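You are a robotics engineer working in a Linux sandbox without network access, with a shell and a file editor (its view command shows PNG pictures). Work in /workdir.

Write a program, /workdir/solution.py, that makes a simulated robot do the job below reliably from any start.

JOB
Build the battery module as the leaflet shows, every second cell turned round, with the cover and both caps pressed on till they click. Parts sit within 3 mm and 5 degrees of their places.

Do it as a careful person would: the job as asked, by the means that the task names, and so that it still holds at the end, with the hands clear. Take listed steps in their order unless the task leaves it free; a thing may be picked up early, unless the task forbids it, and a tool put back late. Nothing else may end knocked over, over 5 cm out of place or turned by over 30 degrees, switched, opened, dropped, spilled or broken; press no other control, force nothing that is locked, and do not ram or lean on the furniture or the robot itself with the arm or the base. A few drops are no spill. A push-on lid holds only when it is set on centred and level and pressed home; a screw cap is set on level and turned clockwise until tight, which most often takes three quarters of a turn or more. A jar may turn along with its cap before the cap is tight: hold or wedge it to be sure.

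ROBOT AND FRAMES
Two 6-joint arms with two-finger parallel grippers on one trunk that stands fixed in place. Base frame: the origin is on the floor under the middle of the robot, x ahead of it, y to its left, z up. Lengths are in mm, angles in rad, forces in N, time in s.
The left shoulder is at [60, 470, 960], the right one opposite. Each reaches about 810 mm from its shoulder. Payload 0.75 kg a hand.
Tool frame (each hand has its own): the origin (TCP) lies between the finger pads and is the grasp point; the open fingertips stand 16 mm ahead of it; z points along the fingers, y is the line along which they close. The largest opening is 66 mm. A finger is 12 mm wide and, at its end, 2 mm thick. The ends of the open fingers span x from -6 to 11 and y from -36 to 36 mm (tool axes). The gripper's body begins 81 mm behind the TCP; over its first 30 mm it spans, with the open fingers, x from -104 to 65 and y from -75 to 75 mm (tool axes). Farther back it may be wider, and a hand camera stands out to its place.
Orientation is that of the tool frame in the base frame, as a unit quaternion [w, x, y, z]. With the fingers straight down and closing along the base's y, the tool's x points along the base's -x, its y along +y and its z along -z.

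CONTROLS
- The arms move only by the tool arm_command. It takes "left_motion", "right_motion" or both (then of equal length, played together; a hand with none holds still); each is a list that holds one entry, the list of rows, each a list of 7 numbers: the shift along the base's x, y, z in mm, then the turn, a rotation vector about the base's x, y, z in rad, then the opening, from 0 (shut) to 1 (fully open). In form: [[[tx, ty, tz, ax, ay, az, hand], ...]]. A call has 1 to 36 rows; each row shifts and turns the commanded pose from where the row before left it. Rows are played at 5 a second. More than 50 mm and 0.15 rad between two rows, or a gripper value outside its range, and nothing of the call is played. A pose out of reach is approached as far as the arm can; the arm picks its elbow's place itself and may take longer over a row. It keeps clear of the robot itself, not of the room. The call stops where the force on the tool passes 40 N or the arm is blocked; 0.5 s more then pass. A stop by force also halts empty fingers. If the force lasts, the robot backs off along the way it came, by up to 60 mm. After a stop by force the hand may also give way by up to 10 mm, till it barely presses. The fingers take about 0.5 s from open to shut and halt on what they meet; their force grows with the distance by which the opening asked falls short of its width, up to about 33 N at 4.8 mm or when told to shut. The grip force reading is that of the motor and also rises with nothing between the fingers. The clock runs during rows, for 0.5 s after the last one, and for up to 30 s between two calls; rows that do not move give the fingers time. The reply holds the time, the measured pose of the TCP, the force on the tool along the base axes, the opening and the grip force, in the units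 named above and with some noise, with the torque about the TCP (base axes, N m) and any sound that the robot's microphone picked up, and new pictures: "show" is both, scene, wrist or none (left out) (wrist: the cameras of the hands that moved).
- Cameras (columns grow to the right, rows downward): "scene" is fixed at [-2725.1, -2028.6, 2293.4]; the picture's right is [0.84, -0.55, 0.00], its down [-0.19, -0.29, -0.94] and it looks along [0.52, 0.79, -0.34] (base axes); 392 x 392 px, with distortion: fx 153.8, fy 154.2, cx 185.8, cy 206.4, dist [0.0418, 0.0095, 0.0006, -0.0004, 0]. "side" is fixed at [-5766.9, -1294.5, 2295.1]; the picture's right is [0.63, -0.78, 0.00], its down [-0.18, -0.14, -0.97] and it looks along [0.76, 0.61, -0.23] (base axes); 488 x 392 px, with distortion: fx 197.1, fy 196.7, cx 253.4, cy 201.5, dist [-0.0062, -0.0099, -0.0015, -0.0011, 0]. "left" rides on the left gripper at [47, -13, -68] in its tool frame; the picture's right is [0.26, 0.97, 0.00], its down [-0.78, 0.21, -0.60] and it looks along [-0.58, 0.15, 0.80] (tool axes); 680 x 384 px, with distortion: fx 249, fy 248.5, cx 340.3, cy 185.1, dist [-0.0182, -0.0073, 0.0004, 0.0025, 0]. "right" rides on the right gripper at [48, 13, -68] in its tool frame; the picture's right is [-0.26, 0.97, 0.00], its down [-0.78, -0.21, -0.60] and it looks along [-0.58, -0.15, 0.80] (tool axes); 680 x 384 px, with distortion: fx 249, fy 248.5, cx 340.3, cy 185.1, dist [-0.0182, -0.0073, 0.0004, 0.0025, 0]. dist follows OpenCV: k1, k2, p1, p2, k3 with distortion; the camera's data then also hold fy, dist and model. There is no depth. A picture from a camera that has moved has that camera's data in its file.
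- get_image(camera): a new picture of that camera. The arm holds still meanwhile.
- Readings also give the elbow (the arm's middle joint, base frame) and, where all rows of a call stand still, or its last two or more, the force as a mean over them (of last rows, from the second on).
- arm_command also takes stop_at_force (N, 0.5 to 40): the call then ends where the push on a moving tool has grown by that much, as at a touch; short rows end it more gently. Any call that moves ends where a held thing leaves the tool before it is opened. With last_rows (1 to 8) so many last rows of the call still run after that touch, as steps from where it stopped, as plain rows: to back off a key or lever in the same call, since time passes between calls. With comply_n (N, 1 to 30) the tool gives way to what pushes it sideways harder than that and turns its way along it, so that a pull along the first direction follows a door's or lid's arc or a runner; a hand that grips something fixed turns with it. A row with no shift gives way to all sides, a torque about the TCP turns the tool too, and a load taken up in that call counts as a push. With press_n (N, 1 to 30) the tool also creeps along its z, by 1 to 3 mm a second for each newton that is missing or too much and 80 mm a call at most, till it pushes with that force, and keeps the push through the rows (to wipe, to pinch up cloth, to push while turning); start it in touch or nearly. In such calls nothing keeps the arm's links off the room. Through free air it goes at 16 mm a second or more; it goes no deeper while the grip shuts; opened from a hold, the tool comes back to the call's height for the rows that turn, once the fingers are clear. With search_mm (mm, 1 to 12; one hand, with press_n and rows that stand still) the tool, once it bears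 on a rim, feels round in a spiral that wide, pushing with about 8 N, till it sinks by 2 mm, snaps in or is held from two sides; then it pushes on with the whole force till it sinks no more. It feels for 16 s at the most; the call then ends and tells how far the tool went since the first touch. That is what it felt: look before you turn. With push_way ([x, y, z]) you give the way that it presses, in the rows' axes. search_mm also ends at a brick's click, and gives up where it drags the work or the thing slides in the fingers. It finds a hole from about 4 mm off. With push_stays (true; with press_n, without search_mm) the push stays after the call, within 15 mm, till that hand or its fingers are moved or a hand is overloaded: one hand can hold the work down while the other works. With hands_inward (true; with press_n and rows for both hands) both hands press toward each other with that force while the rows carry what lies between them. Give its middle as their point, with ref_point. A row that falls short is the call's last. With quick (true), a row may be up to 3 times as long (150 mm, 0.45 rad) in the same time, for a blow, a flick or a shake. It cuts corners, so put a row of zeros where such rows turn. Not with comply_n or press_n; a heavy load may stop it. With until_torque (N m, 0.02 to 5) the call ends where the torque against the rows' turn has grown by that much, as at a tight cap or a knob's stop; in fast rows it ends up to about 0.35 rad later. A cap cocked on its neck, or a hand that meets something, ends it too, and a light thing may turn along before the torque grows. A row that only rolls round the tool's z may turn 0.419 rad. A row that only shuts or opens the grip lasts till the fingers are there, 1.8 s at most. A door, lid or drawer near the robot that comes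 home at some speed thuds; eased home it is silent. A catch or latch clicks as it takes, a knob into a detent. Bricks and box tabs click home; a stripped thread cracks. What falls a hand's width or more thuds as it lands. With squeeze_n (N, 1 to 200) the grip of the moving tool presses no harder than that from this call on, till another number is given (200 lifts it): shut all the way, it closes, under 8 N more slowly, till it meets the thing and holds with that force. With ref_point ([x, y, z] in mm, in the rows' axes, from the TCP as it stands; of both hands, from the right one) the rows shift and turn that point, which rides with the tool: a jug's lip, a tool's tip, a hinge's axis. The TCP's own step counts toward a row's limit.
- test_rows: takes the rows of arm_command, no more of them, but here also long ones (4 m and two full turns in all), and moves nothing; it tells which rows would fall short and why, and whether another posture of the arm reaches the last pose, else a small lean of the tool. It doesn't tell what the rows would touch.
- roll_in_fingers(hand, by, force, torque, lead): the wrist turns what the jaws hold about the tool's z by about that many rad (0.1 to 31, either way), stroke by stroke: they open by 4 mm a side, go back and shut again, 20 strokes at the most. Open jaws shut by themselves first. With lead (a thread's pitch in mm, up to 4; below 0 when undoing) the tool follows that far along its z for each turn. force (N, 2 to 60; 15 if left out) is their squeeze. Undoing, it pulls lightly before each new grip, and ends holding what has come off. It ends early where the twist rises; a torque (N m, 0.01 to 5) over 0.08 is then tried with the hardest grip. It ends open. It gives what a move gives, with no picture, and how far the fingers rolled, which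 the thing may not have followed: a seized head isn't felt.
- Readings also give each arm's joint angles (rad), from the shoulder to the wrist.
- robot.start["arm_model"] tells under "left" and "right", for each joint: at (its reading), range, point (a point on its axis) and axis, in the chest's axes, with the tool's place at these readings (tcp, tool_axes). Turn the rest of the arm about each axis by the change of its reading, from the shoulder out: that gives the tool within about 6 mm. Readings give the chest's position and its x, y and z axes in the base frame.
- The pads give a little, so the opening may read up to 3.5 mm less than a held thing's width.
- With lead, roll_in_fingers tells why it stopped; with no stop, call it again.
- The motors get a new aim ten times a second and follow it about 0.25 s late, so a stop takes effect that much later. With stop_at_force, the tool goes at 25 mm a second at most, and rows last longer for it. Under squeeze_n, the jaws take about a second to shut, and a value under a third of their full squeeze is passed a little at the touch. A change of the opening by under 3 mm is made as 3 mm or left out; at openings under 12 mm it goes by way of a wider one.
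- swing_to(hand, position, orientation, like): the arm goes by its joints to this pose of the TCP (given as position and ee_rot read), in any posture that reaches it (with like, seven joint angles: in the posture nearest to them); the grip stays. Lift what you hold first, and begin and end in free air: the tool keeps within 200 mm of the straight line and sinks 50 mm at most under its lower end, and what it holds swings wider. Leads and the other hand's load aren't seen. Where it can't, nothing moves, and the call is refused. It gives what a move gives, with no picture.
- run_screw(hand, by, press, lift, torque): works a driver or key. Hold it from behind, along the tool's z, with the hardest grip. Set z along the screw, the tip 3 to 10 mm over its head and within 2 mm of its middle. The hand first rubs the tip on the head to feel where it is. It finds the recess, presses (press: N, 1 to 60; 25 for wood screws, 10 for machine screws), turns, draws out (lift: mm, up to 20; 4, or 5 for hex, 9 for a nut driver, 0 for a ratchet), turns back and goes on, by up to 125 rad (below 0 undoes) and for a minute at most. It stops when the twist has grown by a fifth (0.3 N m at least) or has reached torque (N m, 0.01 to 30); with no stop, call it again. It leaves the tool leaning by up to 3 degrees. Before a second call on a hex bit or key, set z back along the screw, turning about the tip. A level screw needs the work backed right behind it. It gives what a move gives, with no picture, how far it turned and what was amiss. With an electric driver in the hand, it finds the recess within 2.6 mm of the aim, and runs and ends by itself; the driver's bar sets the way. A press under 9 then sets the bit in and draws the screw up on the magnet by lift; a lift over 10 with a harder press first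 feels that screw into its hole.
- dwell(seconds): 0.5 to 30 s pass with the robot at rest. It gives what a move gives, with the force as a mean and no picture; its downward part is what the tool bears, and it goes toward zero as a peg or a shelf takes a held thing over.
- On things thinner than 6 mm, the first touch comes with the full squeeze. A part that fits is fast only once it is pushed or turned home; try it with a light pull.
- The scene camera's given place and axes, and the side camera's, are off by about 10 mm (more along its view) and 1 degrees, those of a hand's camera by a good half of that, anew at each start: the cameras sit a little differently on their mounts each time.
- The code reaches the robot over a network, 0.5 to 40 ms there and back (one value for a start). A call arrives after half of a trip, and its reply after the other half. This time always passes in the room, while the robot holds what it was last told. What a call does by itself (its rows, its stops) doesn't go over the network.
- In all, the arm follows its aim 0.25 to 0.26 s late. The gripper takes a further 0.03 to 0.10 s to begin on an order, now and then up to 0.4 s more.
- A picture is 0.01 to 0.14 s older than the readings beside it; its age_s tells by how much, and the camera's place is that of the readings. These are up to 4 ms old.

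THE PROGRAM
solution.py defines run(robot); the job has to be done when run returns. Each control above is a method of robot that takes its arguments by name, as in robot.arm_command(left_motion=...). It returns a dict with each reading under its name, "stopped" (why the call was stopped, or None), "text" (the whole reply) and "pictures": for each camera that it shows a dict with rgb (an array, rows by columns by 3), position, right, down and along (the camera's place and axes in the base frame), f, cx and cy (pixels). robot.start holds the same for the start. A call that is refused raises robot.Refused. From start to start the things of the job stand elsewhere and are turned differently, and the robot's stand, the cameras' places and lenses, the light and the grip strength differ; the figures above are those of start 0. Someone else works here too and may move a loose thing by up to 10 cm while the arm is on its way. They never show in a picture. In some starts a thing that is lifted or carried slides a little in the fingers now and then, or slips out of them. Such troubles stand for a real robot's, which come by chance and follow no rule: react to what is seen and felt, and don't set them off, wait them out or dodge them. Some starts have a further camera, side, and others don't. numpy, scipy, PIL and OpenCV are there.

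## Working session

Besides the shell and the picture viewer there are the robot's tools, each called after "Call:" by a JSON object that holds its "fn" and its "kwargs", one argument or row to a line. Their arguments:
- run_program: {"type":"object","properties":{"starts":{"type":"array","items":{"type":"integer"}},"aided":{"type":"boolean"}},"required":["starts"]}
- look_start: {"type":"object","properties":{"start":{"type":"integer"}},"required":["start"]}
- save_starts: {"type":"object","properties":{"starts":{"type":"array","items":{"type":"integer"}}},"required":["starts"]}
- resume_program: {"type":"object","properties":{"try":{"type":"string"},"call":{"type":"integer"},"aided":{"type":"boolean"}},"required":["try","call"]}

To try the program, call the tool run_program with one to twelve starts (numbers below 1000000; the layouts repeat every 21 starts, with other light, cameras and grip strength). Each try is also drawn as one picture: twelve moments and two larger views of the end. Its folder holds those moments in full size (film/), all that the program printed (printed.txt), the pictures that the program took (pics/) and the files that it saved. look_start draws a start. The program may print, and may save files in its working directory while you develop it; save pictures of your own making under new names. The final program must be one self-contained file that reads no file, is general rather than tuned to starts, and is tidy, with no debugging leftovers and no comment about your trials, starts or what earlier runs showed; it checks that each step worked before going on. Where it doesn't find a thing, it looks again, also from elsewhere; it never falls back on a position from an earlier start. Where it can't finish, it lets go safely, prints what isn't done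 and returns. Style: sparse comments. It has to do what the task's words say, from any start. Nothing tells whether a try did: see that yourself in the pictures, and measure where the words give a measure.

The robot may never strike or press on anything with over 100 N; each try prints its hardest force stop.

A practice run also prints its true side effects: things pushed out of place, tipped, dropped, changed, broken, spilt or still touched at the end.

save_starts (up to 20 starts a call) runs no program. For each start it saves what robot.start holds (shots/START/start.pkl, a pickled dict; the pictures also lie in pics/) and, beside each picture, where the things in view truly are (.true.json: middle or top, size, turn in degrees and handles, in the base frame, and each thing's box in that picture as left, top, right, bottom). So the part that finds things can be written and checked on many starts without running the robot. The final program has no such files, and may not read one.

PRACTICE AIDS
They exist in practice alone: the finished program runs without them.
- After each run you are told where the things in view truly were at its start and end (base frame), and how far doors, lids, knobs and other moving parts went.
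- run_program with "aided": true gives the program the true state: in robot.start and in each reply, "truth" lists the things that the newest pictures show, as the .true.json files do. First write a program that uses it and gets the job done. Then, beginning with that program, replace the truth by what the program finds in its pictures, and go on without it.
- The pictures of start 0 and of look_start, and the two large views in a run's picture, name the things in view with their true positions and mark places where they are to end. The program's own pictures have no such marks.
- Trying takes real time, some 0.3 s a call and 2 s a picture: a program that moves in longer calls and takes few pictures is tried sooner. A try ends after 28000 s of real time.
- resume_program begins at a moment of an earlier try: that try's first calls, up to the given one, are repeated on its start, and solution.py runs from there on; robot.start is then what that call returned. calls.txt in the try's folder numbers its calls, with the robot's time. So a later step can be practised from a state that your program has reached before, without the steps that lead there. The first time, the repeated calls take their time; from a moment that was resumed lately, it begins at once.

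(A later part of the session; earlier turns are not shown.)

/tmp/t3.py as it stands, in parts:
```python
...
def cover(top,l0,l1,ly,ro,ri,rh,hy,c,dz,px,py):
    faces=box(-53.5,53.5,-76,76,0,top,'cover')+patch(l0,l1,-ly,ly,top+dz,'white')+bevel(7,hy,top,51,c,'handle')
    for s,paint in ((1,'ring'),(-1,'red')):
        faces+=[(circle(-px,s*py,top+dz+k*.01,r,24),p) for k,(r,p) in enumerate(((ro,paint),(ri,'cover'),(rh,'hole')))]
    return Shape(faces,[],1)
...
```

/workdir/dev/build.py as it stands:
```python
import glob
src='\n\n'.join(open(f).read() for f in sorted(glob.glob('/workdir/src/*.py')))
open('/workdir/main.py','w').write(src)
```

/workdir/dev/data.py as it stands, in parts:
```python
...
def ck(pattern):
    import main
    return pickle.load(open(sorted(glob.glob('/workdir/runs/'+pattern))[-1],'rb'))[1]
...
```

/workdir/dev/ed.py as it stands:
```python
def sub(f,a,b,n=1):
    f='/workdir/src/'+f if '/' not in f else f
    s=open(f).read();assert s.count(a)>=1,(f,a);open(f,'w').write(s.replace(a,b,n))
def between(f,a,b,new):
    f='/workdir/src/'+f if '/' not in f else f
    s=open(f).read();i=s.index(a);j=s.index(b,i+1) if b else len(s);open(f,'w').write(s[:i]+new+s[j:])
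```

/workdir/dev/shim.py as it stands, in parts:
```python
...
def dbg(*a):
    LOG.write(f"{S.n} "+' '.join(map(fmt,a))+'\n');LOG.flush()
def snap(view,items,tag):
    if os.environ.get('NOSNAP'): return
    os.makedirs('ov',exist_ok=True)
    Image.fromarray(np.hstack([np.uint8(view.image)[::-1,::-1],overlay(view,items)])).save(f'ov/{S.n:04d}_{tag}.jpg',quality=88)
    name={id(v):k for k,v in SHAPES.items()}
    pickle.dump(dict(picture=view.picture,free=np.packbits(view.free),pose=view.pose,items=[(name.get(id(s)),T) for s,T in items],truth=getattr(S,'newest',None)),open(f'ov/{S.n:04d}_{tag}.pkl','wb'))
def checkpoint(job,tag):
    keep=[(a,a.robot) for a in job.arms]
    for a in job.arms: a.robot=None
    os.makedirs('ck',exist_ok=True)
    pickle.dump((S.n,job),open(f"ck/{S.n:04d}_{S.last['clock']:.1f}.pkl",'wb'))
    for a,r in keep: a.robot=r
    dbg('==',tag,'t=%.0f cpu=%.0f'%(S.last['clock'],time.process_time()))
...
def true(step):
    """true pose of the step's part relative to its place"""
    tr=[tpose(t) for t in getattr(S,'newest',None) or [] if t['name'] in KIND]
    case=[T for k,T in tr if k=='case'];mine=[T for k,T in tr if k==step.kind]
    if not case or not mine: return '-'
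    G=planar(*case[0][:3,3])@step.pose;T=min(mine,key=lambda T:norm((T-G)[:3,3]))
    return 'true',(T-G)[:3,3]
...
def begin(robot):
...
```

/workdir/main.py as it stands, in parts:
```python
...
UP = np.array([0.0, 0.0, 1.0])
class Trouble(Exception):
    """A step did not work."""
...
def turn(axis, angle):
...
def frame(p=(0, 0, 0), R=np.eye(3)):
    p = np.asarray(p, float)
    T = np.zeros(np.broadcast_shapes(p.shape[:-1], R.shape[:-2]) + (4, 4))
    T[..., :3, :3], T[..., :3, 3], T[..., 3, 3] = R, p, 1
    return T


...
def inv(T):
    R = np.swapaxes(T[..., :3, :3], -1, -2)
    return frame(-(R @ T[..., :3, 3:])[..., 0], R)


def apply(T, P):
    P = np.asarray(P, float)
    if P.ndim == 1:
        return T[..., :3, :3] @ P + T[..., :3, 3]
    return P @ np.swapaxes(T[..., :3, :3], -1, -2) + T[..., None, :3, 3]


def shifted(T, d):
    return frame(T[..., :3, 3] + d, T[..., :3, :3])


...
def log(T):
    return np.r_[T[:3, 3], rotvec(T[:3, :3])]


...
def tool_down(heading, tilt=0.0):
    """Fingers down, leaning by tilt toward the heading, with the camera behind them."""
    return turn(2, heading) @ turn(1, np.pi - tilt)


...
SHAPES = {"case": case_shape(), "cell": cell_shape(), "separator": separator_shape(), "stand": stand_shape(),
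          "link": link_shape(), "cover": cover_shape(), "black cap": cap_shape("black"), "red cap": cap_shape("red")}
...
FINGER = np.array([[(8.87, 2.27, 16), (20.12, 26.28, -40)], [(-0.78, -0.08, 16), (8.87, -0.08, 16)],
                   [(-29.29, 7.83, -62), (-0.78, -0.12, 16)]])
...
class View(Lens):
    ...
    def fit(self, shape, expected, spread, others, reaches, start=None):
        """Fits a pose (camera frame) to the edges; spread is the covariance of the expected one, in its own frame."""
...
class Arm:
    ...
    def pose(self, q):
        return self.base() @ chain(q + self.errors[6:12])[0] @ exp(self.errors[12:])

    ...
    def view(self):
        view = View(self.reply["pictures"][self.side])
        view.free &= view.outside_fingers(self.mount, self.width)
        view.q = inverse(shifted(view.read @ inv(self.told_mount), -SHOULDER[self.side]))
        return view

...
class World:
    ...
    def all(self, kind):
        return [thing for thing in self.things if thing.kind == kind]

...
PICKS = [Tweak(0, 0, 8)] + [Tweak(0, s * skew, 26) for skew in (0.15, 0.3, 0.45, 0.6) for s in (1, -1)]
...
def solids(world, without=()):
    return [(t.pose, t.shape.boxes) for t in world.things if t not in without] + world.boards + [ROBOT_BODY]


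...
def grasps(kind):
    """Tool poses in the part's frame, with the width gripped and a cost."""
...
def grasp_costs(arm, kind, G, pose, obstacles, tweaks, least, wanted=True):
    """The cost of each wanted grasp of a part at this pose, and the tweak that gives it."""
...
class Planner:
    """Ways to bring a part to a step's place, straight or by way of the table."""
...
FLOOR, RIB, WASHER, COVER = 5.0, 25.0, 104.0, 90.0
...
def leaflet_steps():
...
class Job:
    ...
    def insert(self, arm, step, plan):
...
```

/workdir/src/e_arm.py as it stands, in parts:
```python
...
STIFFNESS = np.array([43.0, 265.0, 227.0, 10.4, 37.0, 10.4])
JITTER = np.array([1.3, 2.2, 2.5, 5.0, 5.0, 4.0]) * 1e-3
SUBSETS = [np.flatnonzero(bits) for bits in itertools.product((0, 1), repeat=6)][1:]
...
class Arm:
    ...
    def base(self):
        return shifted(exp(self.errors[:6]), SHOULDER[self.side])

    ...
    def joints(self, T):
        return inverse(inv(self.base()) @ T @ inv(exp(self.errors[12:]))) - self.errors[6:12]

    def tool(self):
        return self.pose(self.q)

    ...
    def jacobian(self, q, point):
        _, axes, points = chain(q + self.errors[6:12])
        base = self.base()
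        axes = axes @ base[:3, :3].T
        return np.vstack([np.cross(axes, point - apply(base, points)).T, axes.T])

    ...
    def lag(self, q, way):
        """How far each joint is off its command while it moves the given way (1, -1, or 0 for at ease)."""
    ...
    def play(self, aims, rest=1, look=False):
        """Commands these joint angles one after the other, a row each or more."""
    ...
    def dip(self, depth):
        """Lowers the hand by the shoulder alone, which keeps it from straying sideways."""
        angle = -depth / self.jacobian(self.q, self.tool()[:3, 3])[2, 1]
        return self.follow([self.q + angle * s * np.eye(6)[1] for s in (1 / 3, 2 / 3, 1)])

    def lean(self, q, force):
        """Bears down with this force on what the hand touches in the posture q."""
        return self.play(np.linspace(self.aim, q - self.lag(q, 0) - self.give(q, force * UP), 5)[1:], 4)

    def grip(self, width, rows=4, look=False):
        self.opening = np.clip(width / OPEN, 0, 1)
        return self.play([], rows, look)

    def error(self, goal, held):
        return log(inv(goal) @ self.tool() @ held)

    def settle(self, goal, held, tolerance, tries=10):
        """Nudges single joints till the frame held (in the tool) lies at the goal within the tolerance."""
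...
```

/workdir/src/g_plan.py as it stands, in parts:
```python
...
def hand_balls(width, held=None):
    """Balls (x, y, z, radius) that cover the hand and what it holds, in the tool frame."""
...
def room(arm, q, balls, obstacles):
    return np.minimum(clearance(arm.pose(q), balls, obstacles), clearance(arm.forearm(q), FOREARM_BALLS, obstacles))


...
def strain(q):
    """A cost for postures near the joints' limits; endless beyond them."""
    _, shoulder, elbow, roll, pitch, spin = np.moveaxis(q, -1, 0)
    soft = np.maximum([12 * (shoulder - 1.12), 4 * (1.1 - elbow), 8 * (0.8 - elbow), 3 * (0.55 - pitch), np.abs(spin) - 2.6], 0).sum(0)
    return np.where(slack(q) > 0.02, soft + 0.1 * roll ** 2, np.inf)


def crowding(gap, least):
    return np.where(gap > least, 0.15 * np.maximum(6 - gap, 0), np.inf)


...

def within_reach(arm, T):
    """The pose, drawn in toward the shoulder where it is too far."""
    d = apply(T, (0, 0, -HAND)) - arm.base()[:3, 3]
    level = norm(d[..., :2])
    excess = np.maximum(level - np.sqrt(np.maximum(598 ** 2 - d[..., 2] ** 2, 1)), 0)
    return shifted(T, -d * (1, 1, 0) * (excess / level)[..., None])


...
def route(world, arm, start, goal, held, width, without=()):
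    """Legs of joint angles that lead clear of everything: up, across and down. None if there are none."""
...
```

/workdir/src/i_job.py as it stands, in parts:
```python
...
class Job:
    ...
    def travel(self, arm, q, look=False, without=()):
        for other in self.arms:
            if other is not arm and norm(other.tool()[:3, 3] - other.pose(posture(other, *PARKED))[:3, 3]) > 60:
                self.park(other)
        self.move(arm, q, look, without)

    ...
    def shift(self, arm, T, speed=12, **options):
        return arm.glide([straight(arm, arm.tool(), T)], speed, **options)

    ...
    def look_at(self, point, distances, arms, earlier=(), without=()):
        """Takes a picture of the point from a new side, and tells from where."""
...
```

```bash
cd /workdir && cat src/i_job.py dev/shim.py dev/sol_std.py dev/data.py dev/ed.py
```

```text
# ---------------------------------------------------------------- the job

# Where the left hand surveys the table from: x, y, z, heading and tilt in degrees. The right hand mirrors it.
SURVEY = [(270, 560, 1040, 0, -15), (290, 330, 1040, -5, -20), (290, 110, 1030, -15, -10), (440, 90, 1000, -40, 0),
          (470, 250, 1010, 20, -10), (500, 480, 1020, -10, -10), (420, 330, 1020, -100, -20)]
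PARKED = (310, 500, 1030, 0, 0)
SEATED = np.diag([0.8, 0.5, 0.8, 0.015, 0.03, 0.015]) ** 2
SLIPPED = np.diag([3, 0.5, 3, 0.02, 0.1, 0.02]) ** 2


class Held:
    """A part between the fingers, with its pose in the tool frame."""

    def __init__(self, kind, pose, width, firm):
        self.kind, self.shape, self.pose, self.width, self.firm = kind, SHAPES[kind], pose, width, firm


def posture(arm, x, y, z, heading, tilt):
    s = np.sign(SHOULDER[arm.side][1])
    return arm.joints(frame((x, s * y, z), tool_down(np.radians(s * heading), np.radians(tilt))))


class Job:
    def __init__(self, robot):
        self.arms = [Arm(robot, side) for side in SHOULDER]
        self.world, self.steps = World(self.arms), leaflet_steps()
        self.misses, self.planner = [], None

    # ------------------------------------------------------------ moving and looking

    def travel(self, arm, q, look=False, without=()):
        for other in self.arms:
            if other is not arm and norm(other.tool()[:3, 3] - other.pose(posture(other, *PARKED))[:3, 3]) > 60:
                self.park(other)
        self.move(arm, q, look, without)

    def move(self, arm, q, look=False, without=()):
        legs = route(self.world, arm, arm.q, q, arm.held, arm.width, without)
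        if legs is None:
            raise Trouble("no clear way")
        speed = 28 if arm.held else 42
        if arm.lost:
            arm.glide(legs[:1], speed)
            arm.swing(legs[1][0])
            legs = legs[1:]
        if not arm.glide(legs, speed, learn=0.3, look=look):
            raise Trouble(arm.reply["stopped"] or "out of reach")

    def park(self, arm):
        self.move(arm, posture(arm, *PARKED))

    def shift(self, arm, T, speed=12, **options):
        return arm.glide([straight(arm, arm.tool(), T)], speed, **options)

    def see(self, arm):
        view = arm.view()
        self.world.observe(arm, view)
        self.world.map(arm, view)
        snap(view, self.world.scene(arm, view), "see")  # DBG
        return view

    def survey(self):
        views = []
        for arm in self.arms:
            arm.swing(posture(arm, *PARKED))
        for arm in self.arms:
            for spot in SURVEY + [PARKED]:
                arm.glide([np.linspace(arm.q, posture(arm, *spot), 20)], learn=0.3, look=spot != PARKED)
                views += [(arm, arm.view())] if spot != PARKED else []
        self.world.take_stock(views)

    def look_at(self, point, distances, arms, earlier=(), without=()):
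        """Takes a picture of the point from a new side, and tells from where."""
        options = [(cost + sum(4 * max(1 - norm(eye - e) / 130, 0) for e in earlier) + 0.5 * (arm is not arms[0]), arm, q, eye)
                   for arm in arms for cost, q, eye in viewpoints(self.world, arm, point, distances, without)]
        for _, arm, q, eye in sorted(options, key=lambda o: o[0])[:8]:
            if route(self.world, arm, arm.q, q, None, OPEN) is not None:
                self.travel(arm, q)
                arm.grip(OPEN, 3, look=True)
                return arm, self.see(arm), eye
        raise Trouble("no view")

    # ------------------------------------------------------------ picking

    def shunned(self, arm, thing):
        G = grasps(thing.kind)
        costs = np.zeros(len(G.cost))
        for a, T in self.misses:
            costs += 2.5 * (a is arm) * (np.abs((thing.pose @ G.pose - T) * (100, 100, 100, 1)).max((1, 2)) < 25)
        return costs

    def hover(self, arm, T):
        """A posture drawn back from this tool pose, so that the camera shows what the fingers were at."""
        for back, up in ((45, 12), (35, 22), (60, 30), (20, 25), (0, 30)):
            q = arm.joints(within_reach(arm, shifted(T @ frame((0, 0, -back)), up * UP)))
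            if room(arm, q[None], hand_balls(OPEN), solids(self.world))[0] > 4 and route(self.world, arm, arm.q, q, None, OPEN):
                return q

    def fetch(self, step):
        things = [thing for thing in self.world.all(step.kind) if thing.loose]
        if not things:
            raise Trouble(f"no {step.kind} found")
        self.planner = Planner(self.world, step)
        for plan in self.planner.picks(things, self.shunned)[:12]:
            arm, G = plan.arm, grasps(step.kind)
            pose, width = G.pose[plan.grasp], G.width[plan.grasp]
            T = plan.thing.pose @ planar(0, 0, 0, plan.tweak.skew) @ pose
            hover = self.hover(arm, T)
            if hover is not None:
                dbg("pick", step.name, arm.side, plan.thing.pose[:3, 3], "cost %.1f" % plan.cost, plan.tweak, plan.final, "tilt %.0f" % np.degrees(np.arccos(-pose[2, 2])), width)  # DBG
                return self.pick(plan, Held(step.kind, inv(pose), width, G.cost[plan.grasp] < SHAKY), hover)
        raise Trouble(f"no way to pick the {step.kind}")

    def pick(self, plan, held, hover):
        arm, thing = plan.arm, plan.thing
        before = thing.pose
        self.travel(arm, hover)
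        arm.grip(OPEN, 3, look=True)
        view = self.see(arm)
        if thing not in self.world.things or norm((thing.pose - before)[:3, 3]) > 12:
            return
        pose = thing.pose @ planar(0, 0, 0, plan.tweak.skew)
        T = pose @ inv(held.pose)
        self.misses.append((arm, T))
        if thing not in view.measured:
            raise Trouble(f"the {thing.kind} does not show clearly")
        pad = frame(apply(T, PAD), pose[:3, :3])
        arm.grip(held.width + 2 * plan.tweak.spare, 2)
        over = arm.joints(shifted(T, 18 * UP))
        leg = straight(arm, arm.tool(), arm.pose(over))
        if room(arm, leg, hand_balls(arm.width), solids(self.world)).min() > 3:
            arm.glide([leg], 14, learn=0.3)
        else:
            self.move(arm, over)
        arm.settle(shifted(pad, 18 * UP), inv(T) @ pad, (2.5, 2.5, 3, 0.03, 0.03, 0.03), 3)
        self.shift(arm, T, 8)
        arm.settle(pad, inv(T) @ pad, (1.5, 1.5, 1.2, 0.03, 0.03, 0.03), 5)
        dbg("at pick", arm.error(pad, inv(T) @ pad))  # DBG
        arm.grip(0, 6)
        dbg("width", arm.width, arm.error(pad, inv(T) @ pad))  # DBG
        if not held.width - 4.5 < arm.width < held.width + 9 or arm.width < 0.4:
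            raise Trouble(f"missed the {thing.kind}")
        held.pose = inv(arm.tool()) @ pose
        held.pose[1, 3] -= apply(held.pose @ inv(pose), pad[:3, 3])[1]
        self.world.remove(thing)
        arm.held, arm.weight = held, WEIGHT.get(thing.kind, 0.0)
        self.shift(arm, shifted(arm.tool(), 40 * UP), 10, look=True)
        self.check_grip(arm, 1)
        self.misses.pop()

    def check_grip(self, arm, firm=0.25):
        """Measures how the part sits in the fingers. Only a clearly better fit counts as a slip."""
        view, held = arm.view(), arm.held
        view.pose = arm.pose(view.q) @ arm.mount
        others, A = self.world.scene(arm, view)[:-1], adjoint(inv(frame(-PAD) @ held.pose))
        expected = inv(arm.mount) @ held.pose
        best = view.fit(held.shape, expected, A @ SEATED @ A.T * firm ** 2, others, (10, 5, 3) if firm > 0.5 else (3,))
        bar = 1.2 * best.match + 0.05 if best else 0
        for angle in (0, 0.25, -0.25, 0.5, -0.5):
            if bar < 0.92:
                start = inv(arm.mount) @ frame(PAD, turn(1, angle)) @ frame(-PAD) @ held.pose
                fit = view.fit(held.shape, start, A @ SLIPPED @ A.T, others, (24, 12, 6, 3, 3))
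                if fit and fit.match > bar:
                    dbg("slip?", best and best.match, fit.match)  # DBG
                    best, bar = fit, fit.match + 0.02
        dbg("grip", best and (best.match, best.hits, log(inv(expected) @ best.pose)))  # DBG
        snap(view, [(held.shape, best.pose if best else expected)] + others, "grip")  # DBG
        if best is None or best.match < 0.4:
            raise Trouble(f"the {held.kind} does not show in the fingers")
        held.pose = arm.mount @ best.pose
        return view

    # ------------------------------------------------------------ placing

    def unload(self, arm, step):
        held = arm.held
        for plan in itertools.islice(self.planner.places(arm, held.firm), 8):
            height = step.gates[0][0] + 20 if plan.final else 15
            above = arm.joints(within_reach(arm, shifted(plan.goal, height * UP) @ inv(held.pose)))
            if route(self.world, arm, arm.q, above, held, arm.width) is not None:
                dbg("place", step.name, plan.goal[:3, 3], "cost %.1f" % plan.cost, plan.lift, plan.final)  # DBG
                self.travel(arm, above, look=True)
                checkpoint(self, "above")  # DBG
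                return self.insert(arm, step, plan) if plan.final else self.set_down(arm, plan.goal)
        raise Trouble(f"no way to place the {held.kind}")

    def set_down(self, arm, place):
        held = arm.held
        self.check_grip(arm)
        self.shift(arm, shifted(place, 5 * UP) @ inv(held.pose), 8, learn=0.3)
        arm.settle(shifted(place, 5 * UP), held.pose, (6, 6, 3, 0.02, 0.02, 0.08), 4)
        self.shift(arm, shifted(arm.tool(), (TABLE - 2 - (arm.tool() @ held.pose)[2, 3]) * UP), 4)
        T = arm.tool() @ held.pose
        dbg("set down", log(inv(place) @ T))  # DBG
        self.release(arm, 8)
        self.world.add(Thing(held.kind, planar(*T[:2, 3], TABLE, np.arctan2(T[1, 0], T[0, 0])), (3, 3, 0.1, 0.001, 0.001, 0.05)))
        self.shift(arm, shifted(arm.tool(), 35 * UP))

    def release(self, arm, spare):
        arm.grip(arm.held.width + 2 * spare, 4)
        arm.held, arm.weight = None, 0.0

    def loosen(self):
        """Allows for the module having given a little."""
        self.world.renew(self.world.all("case")[0])
        for step in self.steps:
            step.thing = step.thing and self.world.renew(step.thing)

    def pass_gate(self, arm, goal, height, *play):
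        """Pecks at the likeliest spot that is left till the part sinks in, and tells where that was."""
        held, spots = arm.held, np.stack(np.mgrid[-4:4.1:0.5, -4:4.1:0.5], -1).reshape(-1, 2)
        chance = 1 / (1 + norm(spots) ** 2 / 4) ** 2
        fits = np.exp(-(((spots[:, None] - spots) / play) ** 2).sum(2) / 1.5)
        size = held.shape.high - held.shape.low
        tolerance = np.r_[0.55 * np.array(play), 1.5, 0.017, 0.017, 0.8 * min(play) / size[:2].max()]
        for peck in range(PECKS):
            aim = goal @ frame(np.r_[spots[(fits @ chance).argmax()], 0])
            self.shift(arm, shifted(aim, (height + 4) * UP) @ inv(held.pose), 8)
            ok = arm.settle(shifted(aim, (height + 3) * UP), held.pose, tolerance, 6)
            before = arm.error(goal, held.pose)
            arm.dip(before[2] - height + 7)
            after = arm.error(goal, held.pose)
            dbg("gate", height, log(inv(goal) @ aim)[:2], ok, before, after, arm.force)  # DBG
            if after[2] < height - 3.5:
                return aim
            chance *= 1 - 0.85 * fits[norm(spots - (2 * before + after)[:2] / 3).argmin()]
            self.shift(arm, shifted(arm.tool(), (height + 4 - after[2]) * UP), 4, look=True)
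            self.check_grip(arm)
        raise Trouble(f"the {held.kind} does not go in")

    def insert(self, arm, step, plan):
        held, own = arm.held, inv(step.place(self.world)) @ plan.goal
        self.check_grip(arm)
        self.see(arm)
        goal = step.place(self.world) @ own
        for gate in step.gates:
            if gate[0] > plan.lift:
                goal = self.pass_gate(arm, goal, *gate)
        if step.kind not in PRESSED and arm.error(goal, held.pose)[2] > plan.lift + 1:
            self.shift(arm, shifted(goal, plan.lift * UP) @ inv(held.pose), 6)
        dbg("end", arm.error(goal, held.pose), arm.force)  # DBG
        checkpoint(self, "down")  # DBG
        if step.kind in PRESSED:
            q = arm.q
            for force in (4, 8, 12, 16, 20, 24, 28, 0):
                arm.lean(q, force)
                dbg("lean", force, arm.error(goal, held.pose), arm.force)  # DBG
        self.release(arm, 3)
        self.loosen()
        step.thing = self.world.add(Thing(held.kind, goal, (1, 1, 1.2, 0.02, 0.02, 0.02), loose=False))
        T = arm.tool()
        self.shift(arm, shifted(T, 25 * UP))
        self.move(arm, self.hover(arm, T))
        arm.grip(OPEN, 3, look=True)
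        view = self.see(arm)
        dbg("placed", step.thing in view.measured, log(inv(step.place(self.world) @ own) @ step.thing.pose), true(step))  # DBG

    def achieve(self, step):
        for _ in range(6):
            checkpoint(self, step.name)  # DBG
            carrier = next((arm for arm in self.arms if arm.held), None)
            if carrier:
                self.unload(carrier, step)
            elif step.thing is None:
                self.fetch(step)
            else:
                return
        raise Trouble(step.name)


PECKS = 14
PRESSED = ("cover", "red cap", "black cap")
WEIGHT = {"cell": 5.0}
"""dev harness: logs calls, pickles checkpoints, saves overlays"""
import sys,pickle,time,os,re,glob,traceback,copy
os.environ.setdefault('OPENBLAS_NUM_THREADS','1')
sys.path.insert(0,'/workdir');sys.path.insert(0,'/workdir/dev')
import main
from main import *
from data import overlay,tpose,KIND
from PIL import Image
cv2.setNumThreads(1)
np.set_printoptions(precision=2,suppress=True,linewidth=220)
class Spy:
    def __init__(s,robot,n=0):
        s.r=robot;s.start=robot.start;s.n=n;s.Refused=robot.Refused;s.last=robot.start;s.newest=robot.start.get('truth')
    def __getattr__(s,k):
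        f=getattr(s.r,k)
        def g(**kw):
            s.n+=1;r=f(**kw)
            if 'clock' in r: s.last=r
            t=r.get('text','')
            odd=[l for l in t.split('\n') if not re.match(r'(clock|left|right|chest|head|pictures|truth|stops so far|$)',l)]
            if odd or r.get('stopped'): dbg('  #',k,(r.get('stopped') or '')[:90],' | '.join(odd)[:300])
            if 'truth' in r and r.get('pictures'): s.newest=r['truth']
            return r
        return g
S=None;LOG=None
def fmt(x):
    if isinstance(x,np.ndarray) and x.shape==(6,): return '[%.1f %.1f %.1f | %.1f %.1f %.1f]'%(*x[:3],*np.degrees(x[3:]))
    if isinstance(x,np.ndarray): return '('+' '.join('%.1f'%v for v in x.ravel())+')'
    if isinstance(x,float): return '%.2f'%x
    if isinstance(x,tuple): return ' '.join(map(fmt,x))
    return str(x)
def dbg(*a):
    LOG.write(f"{S.n} "+' '.join(map(fmt,a))+'\n');LOG.flush()
def snap(view,items,tag):
    if os.environ.get('NOSNAP'): return
    os.makedirs('ov',exist_ok=True)
    Image.fromarray(np.hstack([np.uint8(view.image)[::-1,::-1],overlay(view,items)])).save(f'ov/{S.n:04d}_{tag}.jpg',quality=88)
    name={id(v):k for k,v in SHAPES.items()}
    pickle.dump(dict(picture=view.picture,free=np.packbits(view.free),pose=view.pose,items=[(name.get(id(s)),T) for s,T in items],truth=getattr(S,'newest',None)),open(f'ov/{S.n:04d}_{tag}.pkl','wb'))
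def checkpoint(job,tag):
    keep=[(a,a.robot) for a in job.arms]
    for a in job.arms: a.robot=None
    os.makedirs('ck',exist_ok=True)
    pickle.dump((S.n,job),open(f"ck/{S.n:04d}_{S.last['clock']:.1f}.pkl",'wb'))
    for a,r in keep: a.robot=r
    dbg('==',tag,'t=%.0f cpu=%.0f'%(S.last['clock'],time.process_time()))
_vi=View.__init__
def _init(s,p): _vi(s,p);s.picture=p
View.__init__=_init
def true(step):
    """true pose of the step's part relative to its place"""
    tr=[tpose(t) for t in getattr(S,'newest',None) or [] if t['name'] in KIND]
    case=[T for k,T in tr if k=='case'];mine=[T for k,T in tr if k==step.kind]
    if not case or not mine: return '-'
    G=planar(*case[0][:3,3])@step.pose;T=min(mine,key=lambda T:norm((T-G)[:3,3]))
    return 'true',(T-G)[:3,3]
main.dbg,main.snap,main.checkpoint,main.true=dbg,snap,checkpoint,true
def begin(robot):
    global S,LOG
    LOG=open('log.txt','w');S=Spy(robot)
    if robot.start['clock']>1:
        st=os.getcwd().split('_start')[-1].split('_')[0]
        c=sorted(glob.glob(f"/workdir/runs/*_start{st}/ck/*_{robot.start['clock']:.1f}.pkl"))
        assert c,('no checkpoint',robot.start['clock'])
        S.n,job=pickle.load(open(c[0],'rb'))
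        for a in job.arms:
            a.robot=S
            if a.held: a.held.shape=SHAPES[a.held.kind]
        fresh={s.name:s for s in leaflet_steps()}
        for s in job.steps: s.__dict__.update({**fresh[s.name].__dict__,**{k:v for k,v in s.__dict__.items() if k in KEEP}})
        for t in job.world.things: t.shape=SHAPES[t.kind];t.loose&=t.kind!='case'
        return job,S,True
    return Job(S),S,False
KEEP=('thing','clicked','done')
import sys
sys.path.insert(0,'/workdir/dev')
from shim import *
def run(robot):
    job,S,resumed=begin(robot)
    try:
        if not resumed: job.survey()
        dbg('lacking',job.world.lacking(),[b[0][:3,3] for b in job.world.boards])
        for step in job.steps[7:]: job.achieve(step)
    except Exception: dbg(traceback.format_exc());print(traceback.format_exc()[-60:])
import sys,pickle,time,os; sys.path.insert(0,'/workdir'); sys.path.insert(0,'/workdir/dev')
import numpy as np
np.set_printoptions(precision=2,suppress=True,linewidth=200)
from main import *
from PIL import Image
KIND={'module case':'case','slim prismatic cell':'cell','push-on link':'link','red terminal cap':'red cap','black terminal cap':'black cap','module cover':'cover','cell separator':'separator','separator stand':'stand'}
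def tpose(t):
    k=KIND[t['name']];return k,planar(t['centre'][0],t['centre'][1],t['foot_top_z'][0],np.radians(t['yaw']+(0 if k=='link' else 90)))
def overlay(v,items,sc=1,roi=None):
    im=cv2.resize(np.uint8(v.image),None,fx=sc,fy=sc,interpolation=cv2.INTER_CUBIC)
    d,i,f=v.draw(items,np.zeros(2,int),v.size,sc);k=(f[:,0]*100+f[:,1]+np.round(f[:,2:]@[1.3,2.1,3.7])*1000)[i]
    im[(np.diff(k,axis=0,append=k[-1:])!=0)|(np.diff(k,axis=1,append=k[:,-1:])!=0)]=(255,0,255)
    im=im[::-1,::-1]
    if roi: im=im[roi[1]*sc:roi[3]*sc,roi[0]*sc:roi[2]*sc]
    return np.ascontiguousarray(im)
def montage(ims,cols,path='/tmp/m.png'):
    ims=list(ims)+[ims[0]*0]*(-len(ims)%cols)
    Image.fromarray(np.vstack([np.hstack(ims[i:i+cols]) for i in range(0,len(ims),cols)])).save(path)
import json,glob
def picture(path):
    d=json.load(open(path[:-4]+'.json'));d['rgb']=np.array(Image.open(path).convert('RGB'));return d
def ck(pattern):
    import main
    return pickle.load(open(sorted(glob.glob('/workdir/runs/'+pattern))[-1],'rb'))[1]
def view_of(job,path):
    arm=job.arms['right' in path.split('/')[-1]];v=View(picture(path));v.free&=v.outside_fingers(arm.mount,66)
    v.q=inverse(shifted(v.read@inv(arm.told_mount),-SHOULDER[arm.side]));v.pose=arm.pose(v.q)@arm.mount;return arm,v
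def sub(f,a,b,n=1):
    f='/workdir/src/'+f if '/' not in f else f
    s=open(f).read();assert s.count(a)>=1,(f,a);open(f,'w').write(s.replace(a,b,n))
def between(f,a,b,new):
    f='/workdir/src/'+f if '/' not in f else f
    s=open(f).read();i=s.index(a);j=s.index(b,i+1) if b else len(s);open(f,'w').write(s[:i]+new+s[j:])
```

```bash
cd /workdir && cat runs/022_start8/log.txt | cut -c1-220; ls runs/022_start8 runs/022_start8/ck runs/022_start8/ov; cat solution.py
```

```text
332 lacking [] [array([ 748.9, -100. ,  740. ])]
332 == cover t=832 cpu=0
332 pick cover right (702.5 -508.3 739.9) cost 1.0 0 0 8 30 True tilt 30 14
341 at pick [-0.3 -1.1 -1.0 | 0.3 -0.0 0.1]
342 width 13.30 [0.1 -1.1 -0.6 | 0.4 -0.3 -0.1]
343 grip 0.86 478 [-0.1 0.5 1.2 | -0.1 0.1 0.2]
343 == cover t=855 cpu=1
343 place cover (505.7 -62.9 838.0) cost 0.5 0 True
348 == above t=893 cpu=2
348 grip 0.82 465 [0.1 0.1 0.0 | 0.1 -0.1 -0.0]
356 gate 10.50 (0.0 0.0) False [2.5 0.1 15.8 | 0.2 -0.5 -0.2] [3.7 -0.4 10.1 | 0.0 -0.1 -0.5] (-11.7 -7.7 -1.9)
357 grip 0.82 453 [-0.6 -0.1 0.0 | -0.1 0.8 0.2]
365 gate 10.50 (0.0 0.0) False [-0.8 -0.4 12.1 | 0.2 -0.6 -0.1] [-0.9 0.1 4.8 | -0.3 -0.3 -0.1] (-11.2 -6.2 -5.6)
365 end [-0.9 0.1 4.8 | -0.3 -0.3 -0.1] (-11.2 -6.2 -5.6)
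365 == down t=918 cpu=2
366 lean 4 [-0.6 -0.1 4.6 | -0.8 -0.6 -0.1] (-2.7 0.5 0.9)
367 lean 8 [-0.1 -1.2 3.7 | -1.8 -1.4 0.1] (5.4 7.6 6.2)
368 lean 12 [-0.2 -2.3 3.4 | -2.6 -1.9 0.5] (12.0 14.8 10.4)
369 lean 16 [-0.0 -3.6 3.4 | -3.6 -2.8 1.1] (14.6 19.0 13.7)
370 lean 20 [0.2 -4.9 3.1 | -4.5 -3.7 1.5] (13.0 21.2 16.2)
371   # arm_command stopped in row 6 (right hand): the force on the tool passed its limit at 40 N (the reading stopped in row 6 (right hand): the force on the tool passed its limit at 40 N (the readings are from after th
371 lean 24 [0.6 -4.5 3.9 | -4.9 -4.3 1.7] (21.4 30.4 20.8)
372   # arm_command stopped in row 5 (right hand): the force on the tool passed its limit at 40 N (the reading stopped in row 5 (right hand): the force on the tool passed its limit at 40 N (the readings are from after th
372 lean 28 [0.2 -6.6 5.4 | -5.6 -4.7 2.0] (-10.0 -6.1 -1.1)
373 lean 0 [0.7 -4.4 9.8 | -0.9 -1.2 0.2] (-9.6 -7.3 -3.5)
379 placed True [0.6 0.0 5.9 | 1.3 2.2 -0.4] true (2.0 0.0 2.0)
379 == cover t=943 cpu=3
379 == black cap t=943 cpu=3
379 Traceback (most recent call last):
  File "solution.py", line 9, in run
    for step in job.steps[10:]: job.achieve(step)
                                ~~~~~~~~~~~^^^^^^
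  File "/workdir/main.py", line 1611, in achieve
    self.fetch(step)
    ~~~~~~~~~~^^^^^^
  File "/workdir/main.py", line 1458, in fetch
    raise Trouble(f"no way to pick the {step.kind}")
main.Trouble: no way to pick the black cap

runs/022_start8:
calls.txt
ck
film
film.png
log.txt
ov
pics
printed.txt
solution.py

runs/022_start8/ck:
0332_832.1.pkl
0343_854.8.pkl
0348_893.0.pkl
0365_918.4.pkl
0379_942.6.pkl

runs/022_start8/ov:
0334_see.jpg
0334_see.pkl
0343_grip.jpg
0343_grip.pkl
0348_grip.jpg
0348_grip.pkl
0348_see.jpg
0348_see.pkl
0357_grip.jpg
0357_grip.pkl
0379_see.jpg
0379_see.pkl
import sys
sys.path.insert(0,'/workdir/dev')
from shim import *
def run(robot):
    job,S,resumed=begin(robot)
    try:
        if not resumed: job.survey()
        dbg('lacking',job.world.lacking(),[b[0][:3,3] for b in job.world.boards])
        for step in job.steps[10:]: job.achieve(step)
    except Exception: dbg(traceback.format_exc());print(traceback.format_exc()[-60:])
```

```bash
cd /workdir && cat > /tmp/a.py <<'E'
import sys; sys.path.insert(0,'/workdir/dev')
from data import *
job=ck('022_start8/ck/0379*')
for t in job.world.things: t.shape=SHAPES[t.kind]; print(t.kind,t.pose[:3,3],t.loose)
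step=leaflet_steps()[11]
P=Planner(job.world,step)
G=grasps(step.kind)
for arm in job.arms:
    print(arm.side,np.isfinite(P.placing[arm][0]).sum(),np.sort(P.placing[arm][0])[:5])
    th=job.world.all(step.kind)[0]
    c,tw=grasp_costs(arm,step.kind,G,th.pose,solids(job.world,[th]),PICKS,2)
    print(np.isfinite(c).sum(),np.sort(c)[:5])
E
python3 dev/build.py; python3 /tmp/a.py
```

```text
red cap [405.51 234.57 740.  ] True
stand [ 560.53 -318.21  739.83] True
black cap [180.64  16.44 740.  ] True
case [505.62 -62.94 748.01] False
cell [506.6  -10.13 753.34] False
cell [506.38 -78.75 753.49] False
cell [505.3  -46.69 753.54] False
cell [ 504.57 -113.71  753.51] False
separator [505.47 -30.02 773.97] False
separator [505.68 -62.33 773.29] False
separator [505.2  -96.5  773.79] False
link [534.8  -30.17 853.6 ] False
link [535.07 -96.95 856.92] False
link [476.47 -62.16 853.75] False
cover [506.25 -62.93 843.88] False
left 0 [inf inf inf inf inf]
0 [inf inf inf inf inf]
right 0 [inf inf inf inf inf]
0 [inf inf inf inf inf]
```

View /workdir/runs/022_start8/film.png

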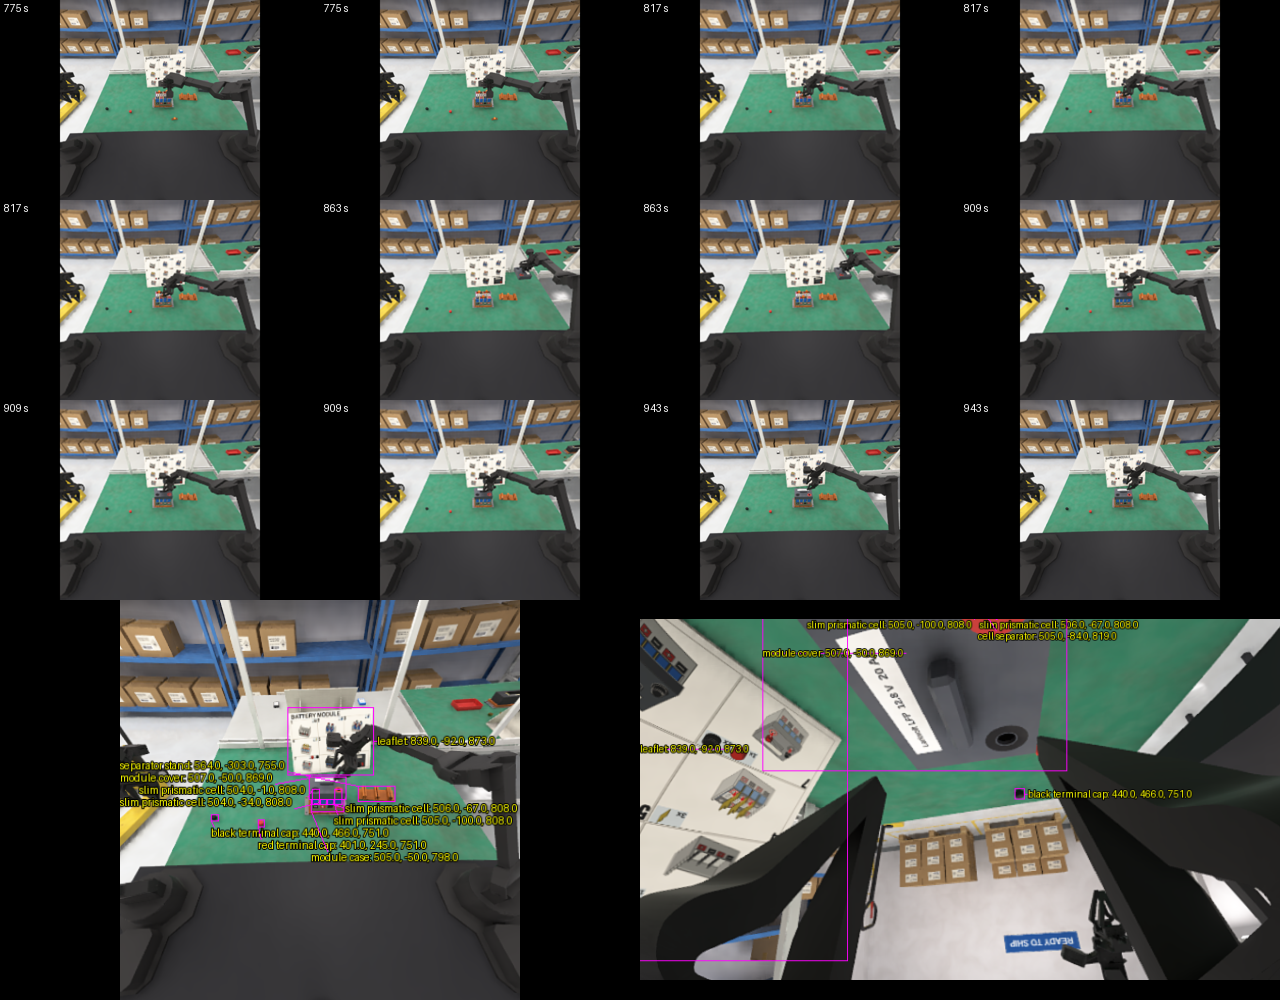

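View /workdir/runs/022_start8/ov/0379_see.jpg

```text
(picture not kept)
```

```bash
cd /workdir
cat > /tmp/e.py <<'E'
import sys; sys.path.insert(0,'/workdir/dev')
from ed import *
between('e_arm.py','    def lean(self','    def grip(self','''    def felt(self, tip):
        """The force on the tip that best explains how far the joints yield, and the torques left over."""
        A = self.jacobian(self.q, apply(self.tool(), tip))[:3].T * 1e-3
        torque = STIFFNESS * (self.q - self.aim - self.lag(self.q, 0))
        force = np.linalg.lstsq(A / FRICTION[:, None], torque / FRICTION, rcond=None)[0]
        return force, torque - A @ force

    def lean(self, q, tip, force):
        """Bears straight down with this force on what the tip touches in the posture q."""
        torque = self.jacobian(q, apply(self.pose(q), tip))[2] * 1e-3 * force + self.felt(tip)[1]
        return self.play(np.linspace(self.aim, q - self.lag(q, 0) - torque / STIFFNESS, 5)[1:], 4)

''')
sub('e_arm.py','JITTER =','FRICTION = np.array([0.12, 3.0, 1.2, 0.04, 0.12, 0.04])\nJITTER =')
sub('g_plan.py','def within_reach(','''def pokes(world, point, without):
    """Arms and tool poses that put the shut fingertips on a point, with the hand in line with the arm; best first."""
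    found, obstacles = [], solids(world, without)
    for arm in world.arms:
        d = point - arm.base()[:3, 3]
        for side, tilt, flip in itertools.product((0, 0.2, -0.2), np.radians(range(10, 65, 5)), (0, 1)):
            R = tool_down(np.arctan2(d[1], d[0]) + side, tilt) @ turn(2, flip * np.pi)
            tip = FINGER[1, 1 - flip] * (1, 0, 1)
            T = frame(point - R @ tip, R)
            q = arm.joints(np.array([T, shifted(T, 25 * UP)]))
            cost = strain(q).max() + (tilt / 0.8) ** 2 + 4 * abs(side) + 0.5 * flip + 0.5 * np.abs(q[0] - arm.q).max() / np.pi
            if np.isfinite(cost):
                found.append((cost + crowding(room(arm, q[:1], hand_balls(0), obstacles)[0], 1.5), arm, T, tip))
    return [f[1:] for f in sorted(found, key=lambda f: f[0]) if np.isfinite(f[0])]


def within_reach(''')
sub('i_job.py','    def achieve(self','''    def press(self, thing, point, forces):
        """Presses straight down on a point of a part, harder and harder till it clicks."""
        for arm, T, tip in pokes(self.world, point, [thing])[:8]:
            above = arm.joints(shifted(T, 20 * UP))
            if route(self.world, arm, arm.q, above, None, arm.width) is not None:
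                break
        else:
            raise Trouble(f"no way to press the {thing.kind}")
        arm.grip(0, 2)
        self.travel(arm, above)
        dbg("press", arm.side, np.degrees(np.arccos(-T[2, 2])), above)  # DBG
        goal = frame(point)
        held = inv(T) @ goal
        self.shift(arm, shifted(T, 6 * UP), 8)
        arm.settle(shifted(goal, 5 * UP), held, (1.2, 1.2, 2.5, 0.04, 0.04, 0.1), 6)
        dbg("over", arm.error(goal, held))  # DBG
        arm.dip(arm.error(goal, held)[2] + 4)
        q, arm.heard = arm.q, ""
        dbg("touch", arm.error(goal, held), arm.force, arm.felt(tip))  # DBG
        checkpoint(self, "touch")  # DBG
        for force in forces:
            done = arm.lean(q, tip, force)
            dbg("lean", force, arm.error(goal, held), arm.force, arm.felt(tip)[0], "(%s)" % " ".join("%.2f" % v for v in arm.felt(tip)[1]))  # DBG
            if "click" in arm.heard or not done:
                break
        clicked = "click" in arm.heard
        arm.lean(q, tip, 0)
        dbg("eased", arm.error(goal, held), arm.force)  # DBG
        self.shift(arm, shifted(arm.tool(), 25 * UP))
        return clicked

    def achieve(self''')
E
python3 /tmp/e.py && python3 dev/build.py && cat > solution.py <<'E'
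import sys
sys.path.insert(0,'/workdir/dev')
from shim import *
def run(robot):
    job,S,resumed=begin(robot)
    try:
        step=job.steps[10];th=step.thing
        job.press(th,apply(th.pose,(0,0,51)),range(4,37,4))
        arm=job.arms[1]
        job.look_at(apply(th.pose,(0,0,30)),(170,),[arm],without=[th])
        dbg(th.pose[:3,3],true(step))
    except Exception: dbg(traceback.format_exc());print(traceback.format_exc()[-60:])
E
```

```text
(no output)
```

Call:
{"fn": "resume_program", "kwargs": {
  "try": "022_start8",
  "call": 379,
  "aided": true
}}

```text
start 8: the program ran to its end; ended at 986 s after 20 calls; force stops 3, the hardest at 40 N; side effects: none; picture: runs/023_start8/film.png
truly, at the start (base frame, mm): slim prismatic cell middle [412.0, -11.0, 795.0], turned -15.0 degrees; slim prismatic cell middle [575.0, 108.0, 795.0], turned 70.0 degrees; slim prismatic cell middle [629.0, 236.0, 795.0], turned -98.0 degrees; slim prismatic cell middle [627.0, 345.0, 795.0], turned -74.0 degrees; cell separator middle [570.0, -245.0, 792.0], turned -96.0 degrees; push-on link middle [322.0, -140.0, 748.0], turned -84.0 degrees; cell separator middle [564.0, -305.0, 792.0], turned -96.0 degrees; push-on link middle [534.0, -512.0, 748.0], turned -28.0 degrees; cell separator middle [557.0, -365.0, 792.0], turned -96.0 degrees; push-on link middle [378.0, -391.0, 748.0], turned -12.0 degrees; module cover middle [709.0, -492.0, 765.0], turned 171.0 degrees; black terminal cap middle [440.0, 466.0, 751.0], turned 141.0 degrees; red terminal cap middle [401.0, 245.0, 751.0], turned 134.0 degrees; module case middle [505.0, -50.0, 798.0], turned -90.0 degrees; separator stand middle [564.0, -305.0, 755.0], turned -96.0 degrees
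truly, at the end (base frame, mm): slim prismatic cell middle [505.0, -100.0, 808.0], turned 90.0 degrees; slim prismatic cell middle [504.0, -34.0, 808.0], turned 90.0 degrees; slim prismatic cell middle [504.0, -1.0, 808.0], turned -90.0 degrees; push-on link middle [534.0, -17.0, 860.0], turned 90.0 degrees; module cover middle [505.0, -51.0, 866.0], turned -90.0 degrees; black terminal cap middle [440.0, 466.0, 751.0], turned 141.0 degrees; red terminal cap middle [401.0, 245.0, 751.0], turned 134.0 degrees; module case middle [505.0, -51.0, 798.0], turned -90.0 degrees; separator stand middle [564.0, -303.0, 755.0], turned -96.0 degrees; leaflet middle [839.0, -92.0, 873.0], turned -85.0 degrees
```

```bash
cd /workdir && cat runs/023_start8/log.txt | cut -c1-260
```

```text
381 press right 25.00 [0.7 0.6 1.1 | 4.5 55.3 0.6]
384 over [-1.1 -0.4 3.9 | 0.4 -0.0 0.6]
385 touch [-0.5 0.4 1.6 | 0.6 0.0 0.7] (3.6 3.5 4.4) (0.4 0.4 1.5) [-0.1 -1.2 0.8 | 1.8 -0.4 -2.0]
385 == touch t=954 cpu=1
386 lean 4 [-1.0 -0.0 1.6 | 0.5 0.2 0.7] (-1.1 -0.6 2.9) (-0.8 -0.7 4.7) (-0.07 -0.96 0.65 0.03 -0.01 -0.03)
387 lean 8 [-1.4 -0.7 1.6 | 0.5 0.2 0.9] (9.1 8.8 9.9) (-0.2 -0.2 7.5) (-0.12 -2.03 1.29 0.05 -0.01 -0.10)
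388 lean 12 [-2.6 -1.8 1.3 | 0.3 0.5 0.8] (3.7 3.5 11.2) (-1.2 -1.1 11.8) (-0.16 -3.36 1.97 0.07 -0.02 -0.14)
389 lean 16 [-3.3 -2.2 1.3 | 0.0 0.5 0.7] (13.0 11.0 19.6) (-1.0 -1.0 14.4) (-0.12 -5.92 2.53 0.05 -0.03 -0.12)
390 lean 20 [-3.9 -2.8 1.0 | -0.1 0.7 0.6] (-4.4 -3.4 18.6) (-1.9 -1.8 19.5) (-0.07 -7.82 3.00 0.03 -0.03 -0.08)
391   # arm_command  heard: snap
391 lean 24 [-6.1 -2.4 -3.2 | -0.6 1.2 0.8] (11.9 11.5 29.5) (-2.5 -2.1 23.3) (0.00 -8.16 2.81 0.00 -0.03 -0.07)
392 lean 28 [-6.3 -2.6 -3.0 | -0.7 1.3 0.8] (-2.2 -0.9 23.7) (-3.2 -2.8 28.4) (0.08 -7.83 2.38 -0.03 -0.03 -0.05)
393   # arm_command stopped in row 5 (right hand): the force on the tool passed its limit at 40 N (the reading stopped in row 5 (right hand): the force on the tool passed its limit at 40 N (the readings are from after the stop); the commanded pose is now the m
393 lean 32 [-7.1 -2.4 -2.2 | -0.6 1.6 0.8] (-8.6 -7.3 -2.9) (-0.4 -0.4 4.4) (-0.10 -4.67 2.12 0.04 -0.02 -0.07)
394 eased [0.5 1.6 2.9 | 0.9 -0.2 0.8] (-4.4 -3.6 -2.3)
399 (505.6 -63.0 842.2) true (0.0 0.0 2.0)
```

```bash
cd /workdir
cat > solution.py <<'E'
import sys
sys.path.insert(0,'/workdir/dev')
from shim import *
def run(robot):
    job,S,resumed=begin(robot)
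    try:
        step=job.steps[10];th=step.thing;arm=job.arms[1];q=arm.q;tip=FINGER[1,1]*(1,0,1)
        def rel():
            arm.grip(0,2,look=True);v=arm.view();v.pose=arm.pose(v.q)@arm.mount
            f=v.fit(th.shape,inv(v.pose)@th.pose,np.diag([4,4,4,.04,.04,.04])**2,[],(10,5,3,3))
            snap(v,[(th.shape,f.pose)],'p')
            T=inv(arm.mount@f.pose)
            dbg('   seen tip',apply(T,tip)-(0,0,51),'read',apply(inv(th.pose)@arm.tool(),tip)-(0,0,51),'cover',log(inv(th.pose)@v.pose@f.pose),f.match,'dq',1e3*(arm.q-q),'q-aim',1e3*(arm.q-arm.aim))
        rel()
        for force in (4,8,12,16,20,24,12,0):
            arm.lean(q,tip,force)
            dbg("lean", force, arm.force, arm.felt(tip)[0], "(%s)" % " ".join("%.2f" % v for v in arm.felt(tip)[1]))
            rel()
    except Exception: dbg(traceback.format_exc());print(traceback.format_exc()[-60:])
E
```

```text
(no output)
```

Call:
{"fn": "resume_program", "kwargs": {
  "try": "023_start8",
  "call": 385,
  "aided": true
}}

```text
start 8: the program ran to its end; ended at 981 s after 17 calls; force stops 0; side effects: none; picture: runs/024_start8/film.png
truly, at the start (base frame, mm): slim prismatic cell middle [412.0, -11.0, 795.0], turned -15.0 degrees; slim prismatic cell middle [575.0, 108.0, 795.0], turned 70.0 degrees; slim prismatic cell middle [629.0, 236.0, 795.0], turned -98.0 degrees; slim prismatic cell middle [627.0, 345.0, 795.0], turned -74.0 degrees; cell separator middle [570.0, -245.0, 792.0], turned -96.0 degrees; push-on link middle [322.0, -140.0, 748.0], turned -84.0 degrees; cell separator middle [564.0, -305.0, 792.0], turned -96.0 degrees; push-on link middle [534.0, -512.0, 748.0], turned -28.0 degrees; cell separator middle [557.0, -365.0, 792.0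], turned -96.0 degrees; push-on link middle [378.0, -391.0, 748.0], turned -12.0 degrees; module cover middle [709.0, -492.0, 765.0], turned 171.0 degrees; black terminal cap middle [440.0, 466.0, 751.0], turned 141.0 degrees; red terminal cap middle [401.0, 245.0, 751.0], turned 134.0 degrees; module case middle [505.0, -50.0, 798.0], turned -90.0 degrees; separator stand middle [564.0, -305.0, 755.0], turned -96.0 degrees
truly, at the end (base frame, mm): slim prismatic cell middle [505.0, -67.0, 808.0], turned -90.0 degrees; slim prismatic cell middle [505.0, -100.0, 808.0], turned 90.0 degrees; slim prismatic cell middle [504.0, -34.0, 808.0], turned 90.0 degrees; slim prismatic cell middle [504.0, -1.0, 808.0], turned -90.0 degrees; module cover middle [505.0, -50.0, 866.0], turned -90.0 degrees; black terminal cap middle [440.0, 466.0, 751.0], turned 141.0 degrees; red terminal cap middle [401.0, 245.0, 751.0], turned 134.0 degrees; module case middle [505.0, -50.0, 798.0], turned -90.0 degrees; separator stand middle [564.0, -303.0, 755.0], turned -96.0 degrees; leaflet middle [839.0, -92.0, 873.0], turned -85.0 degrees
```

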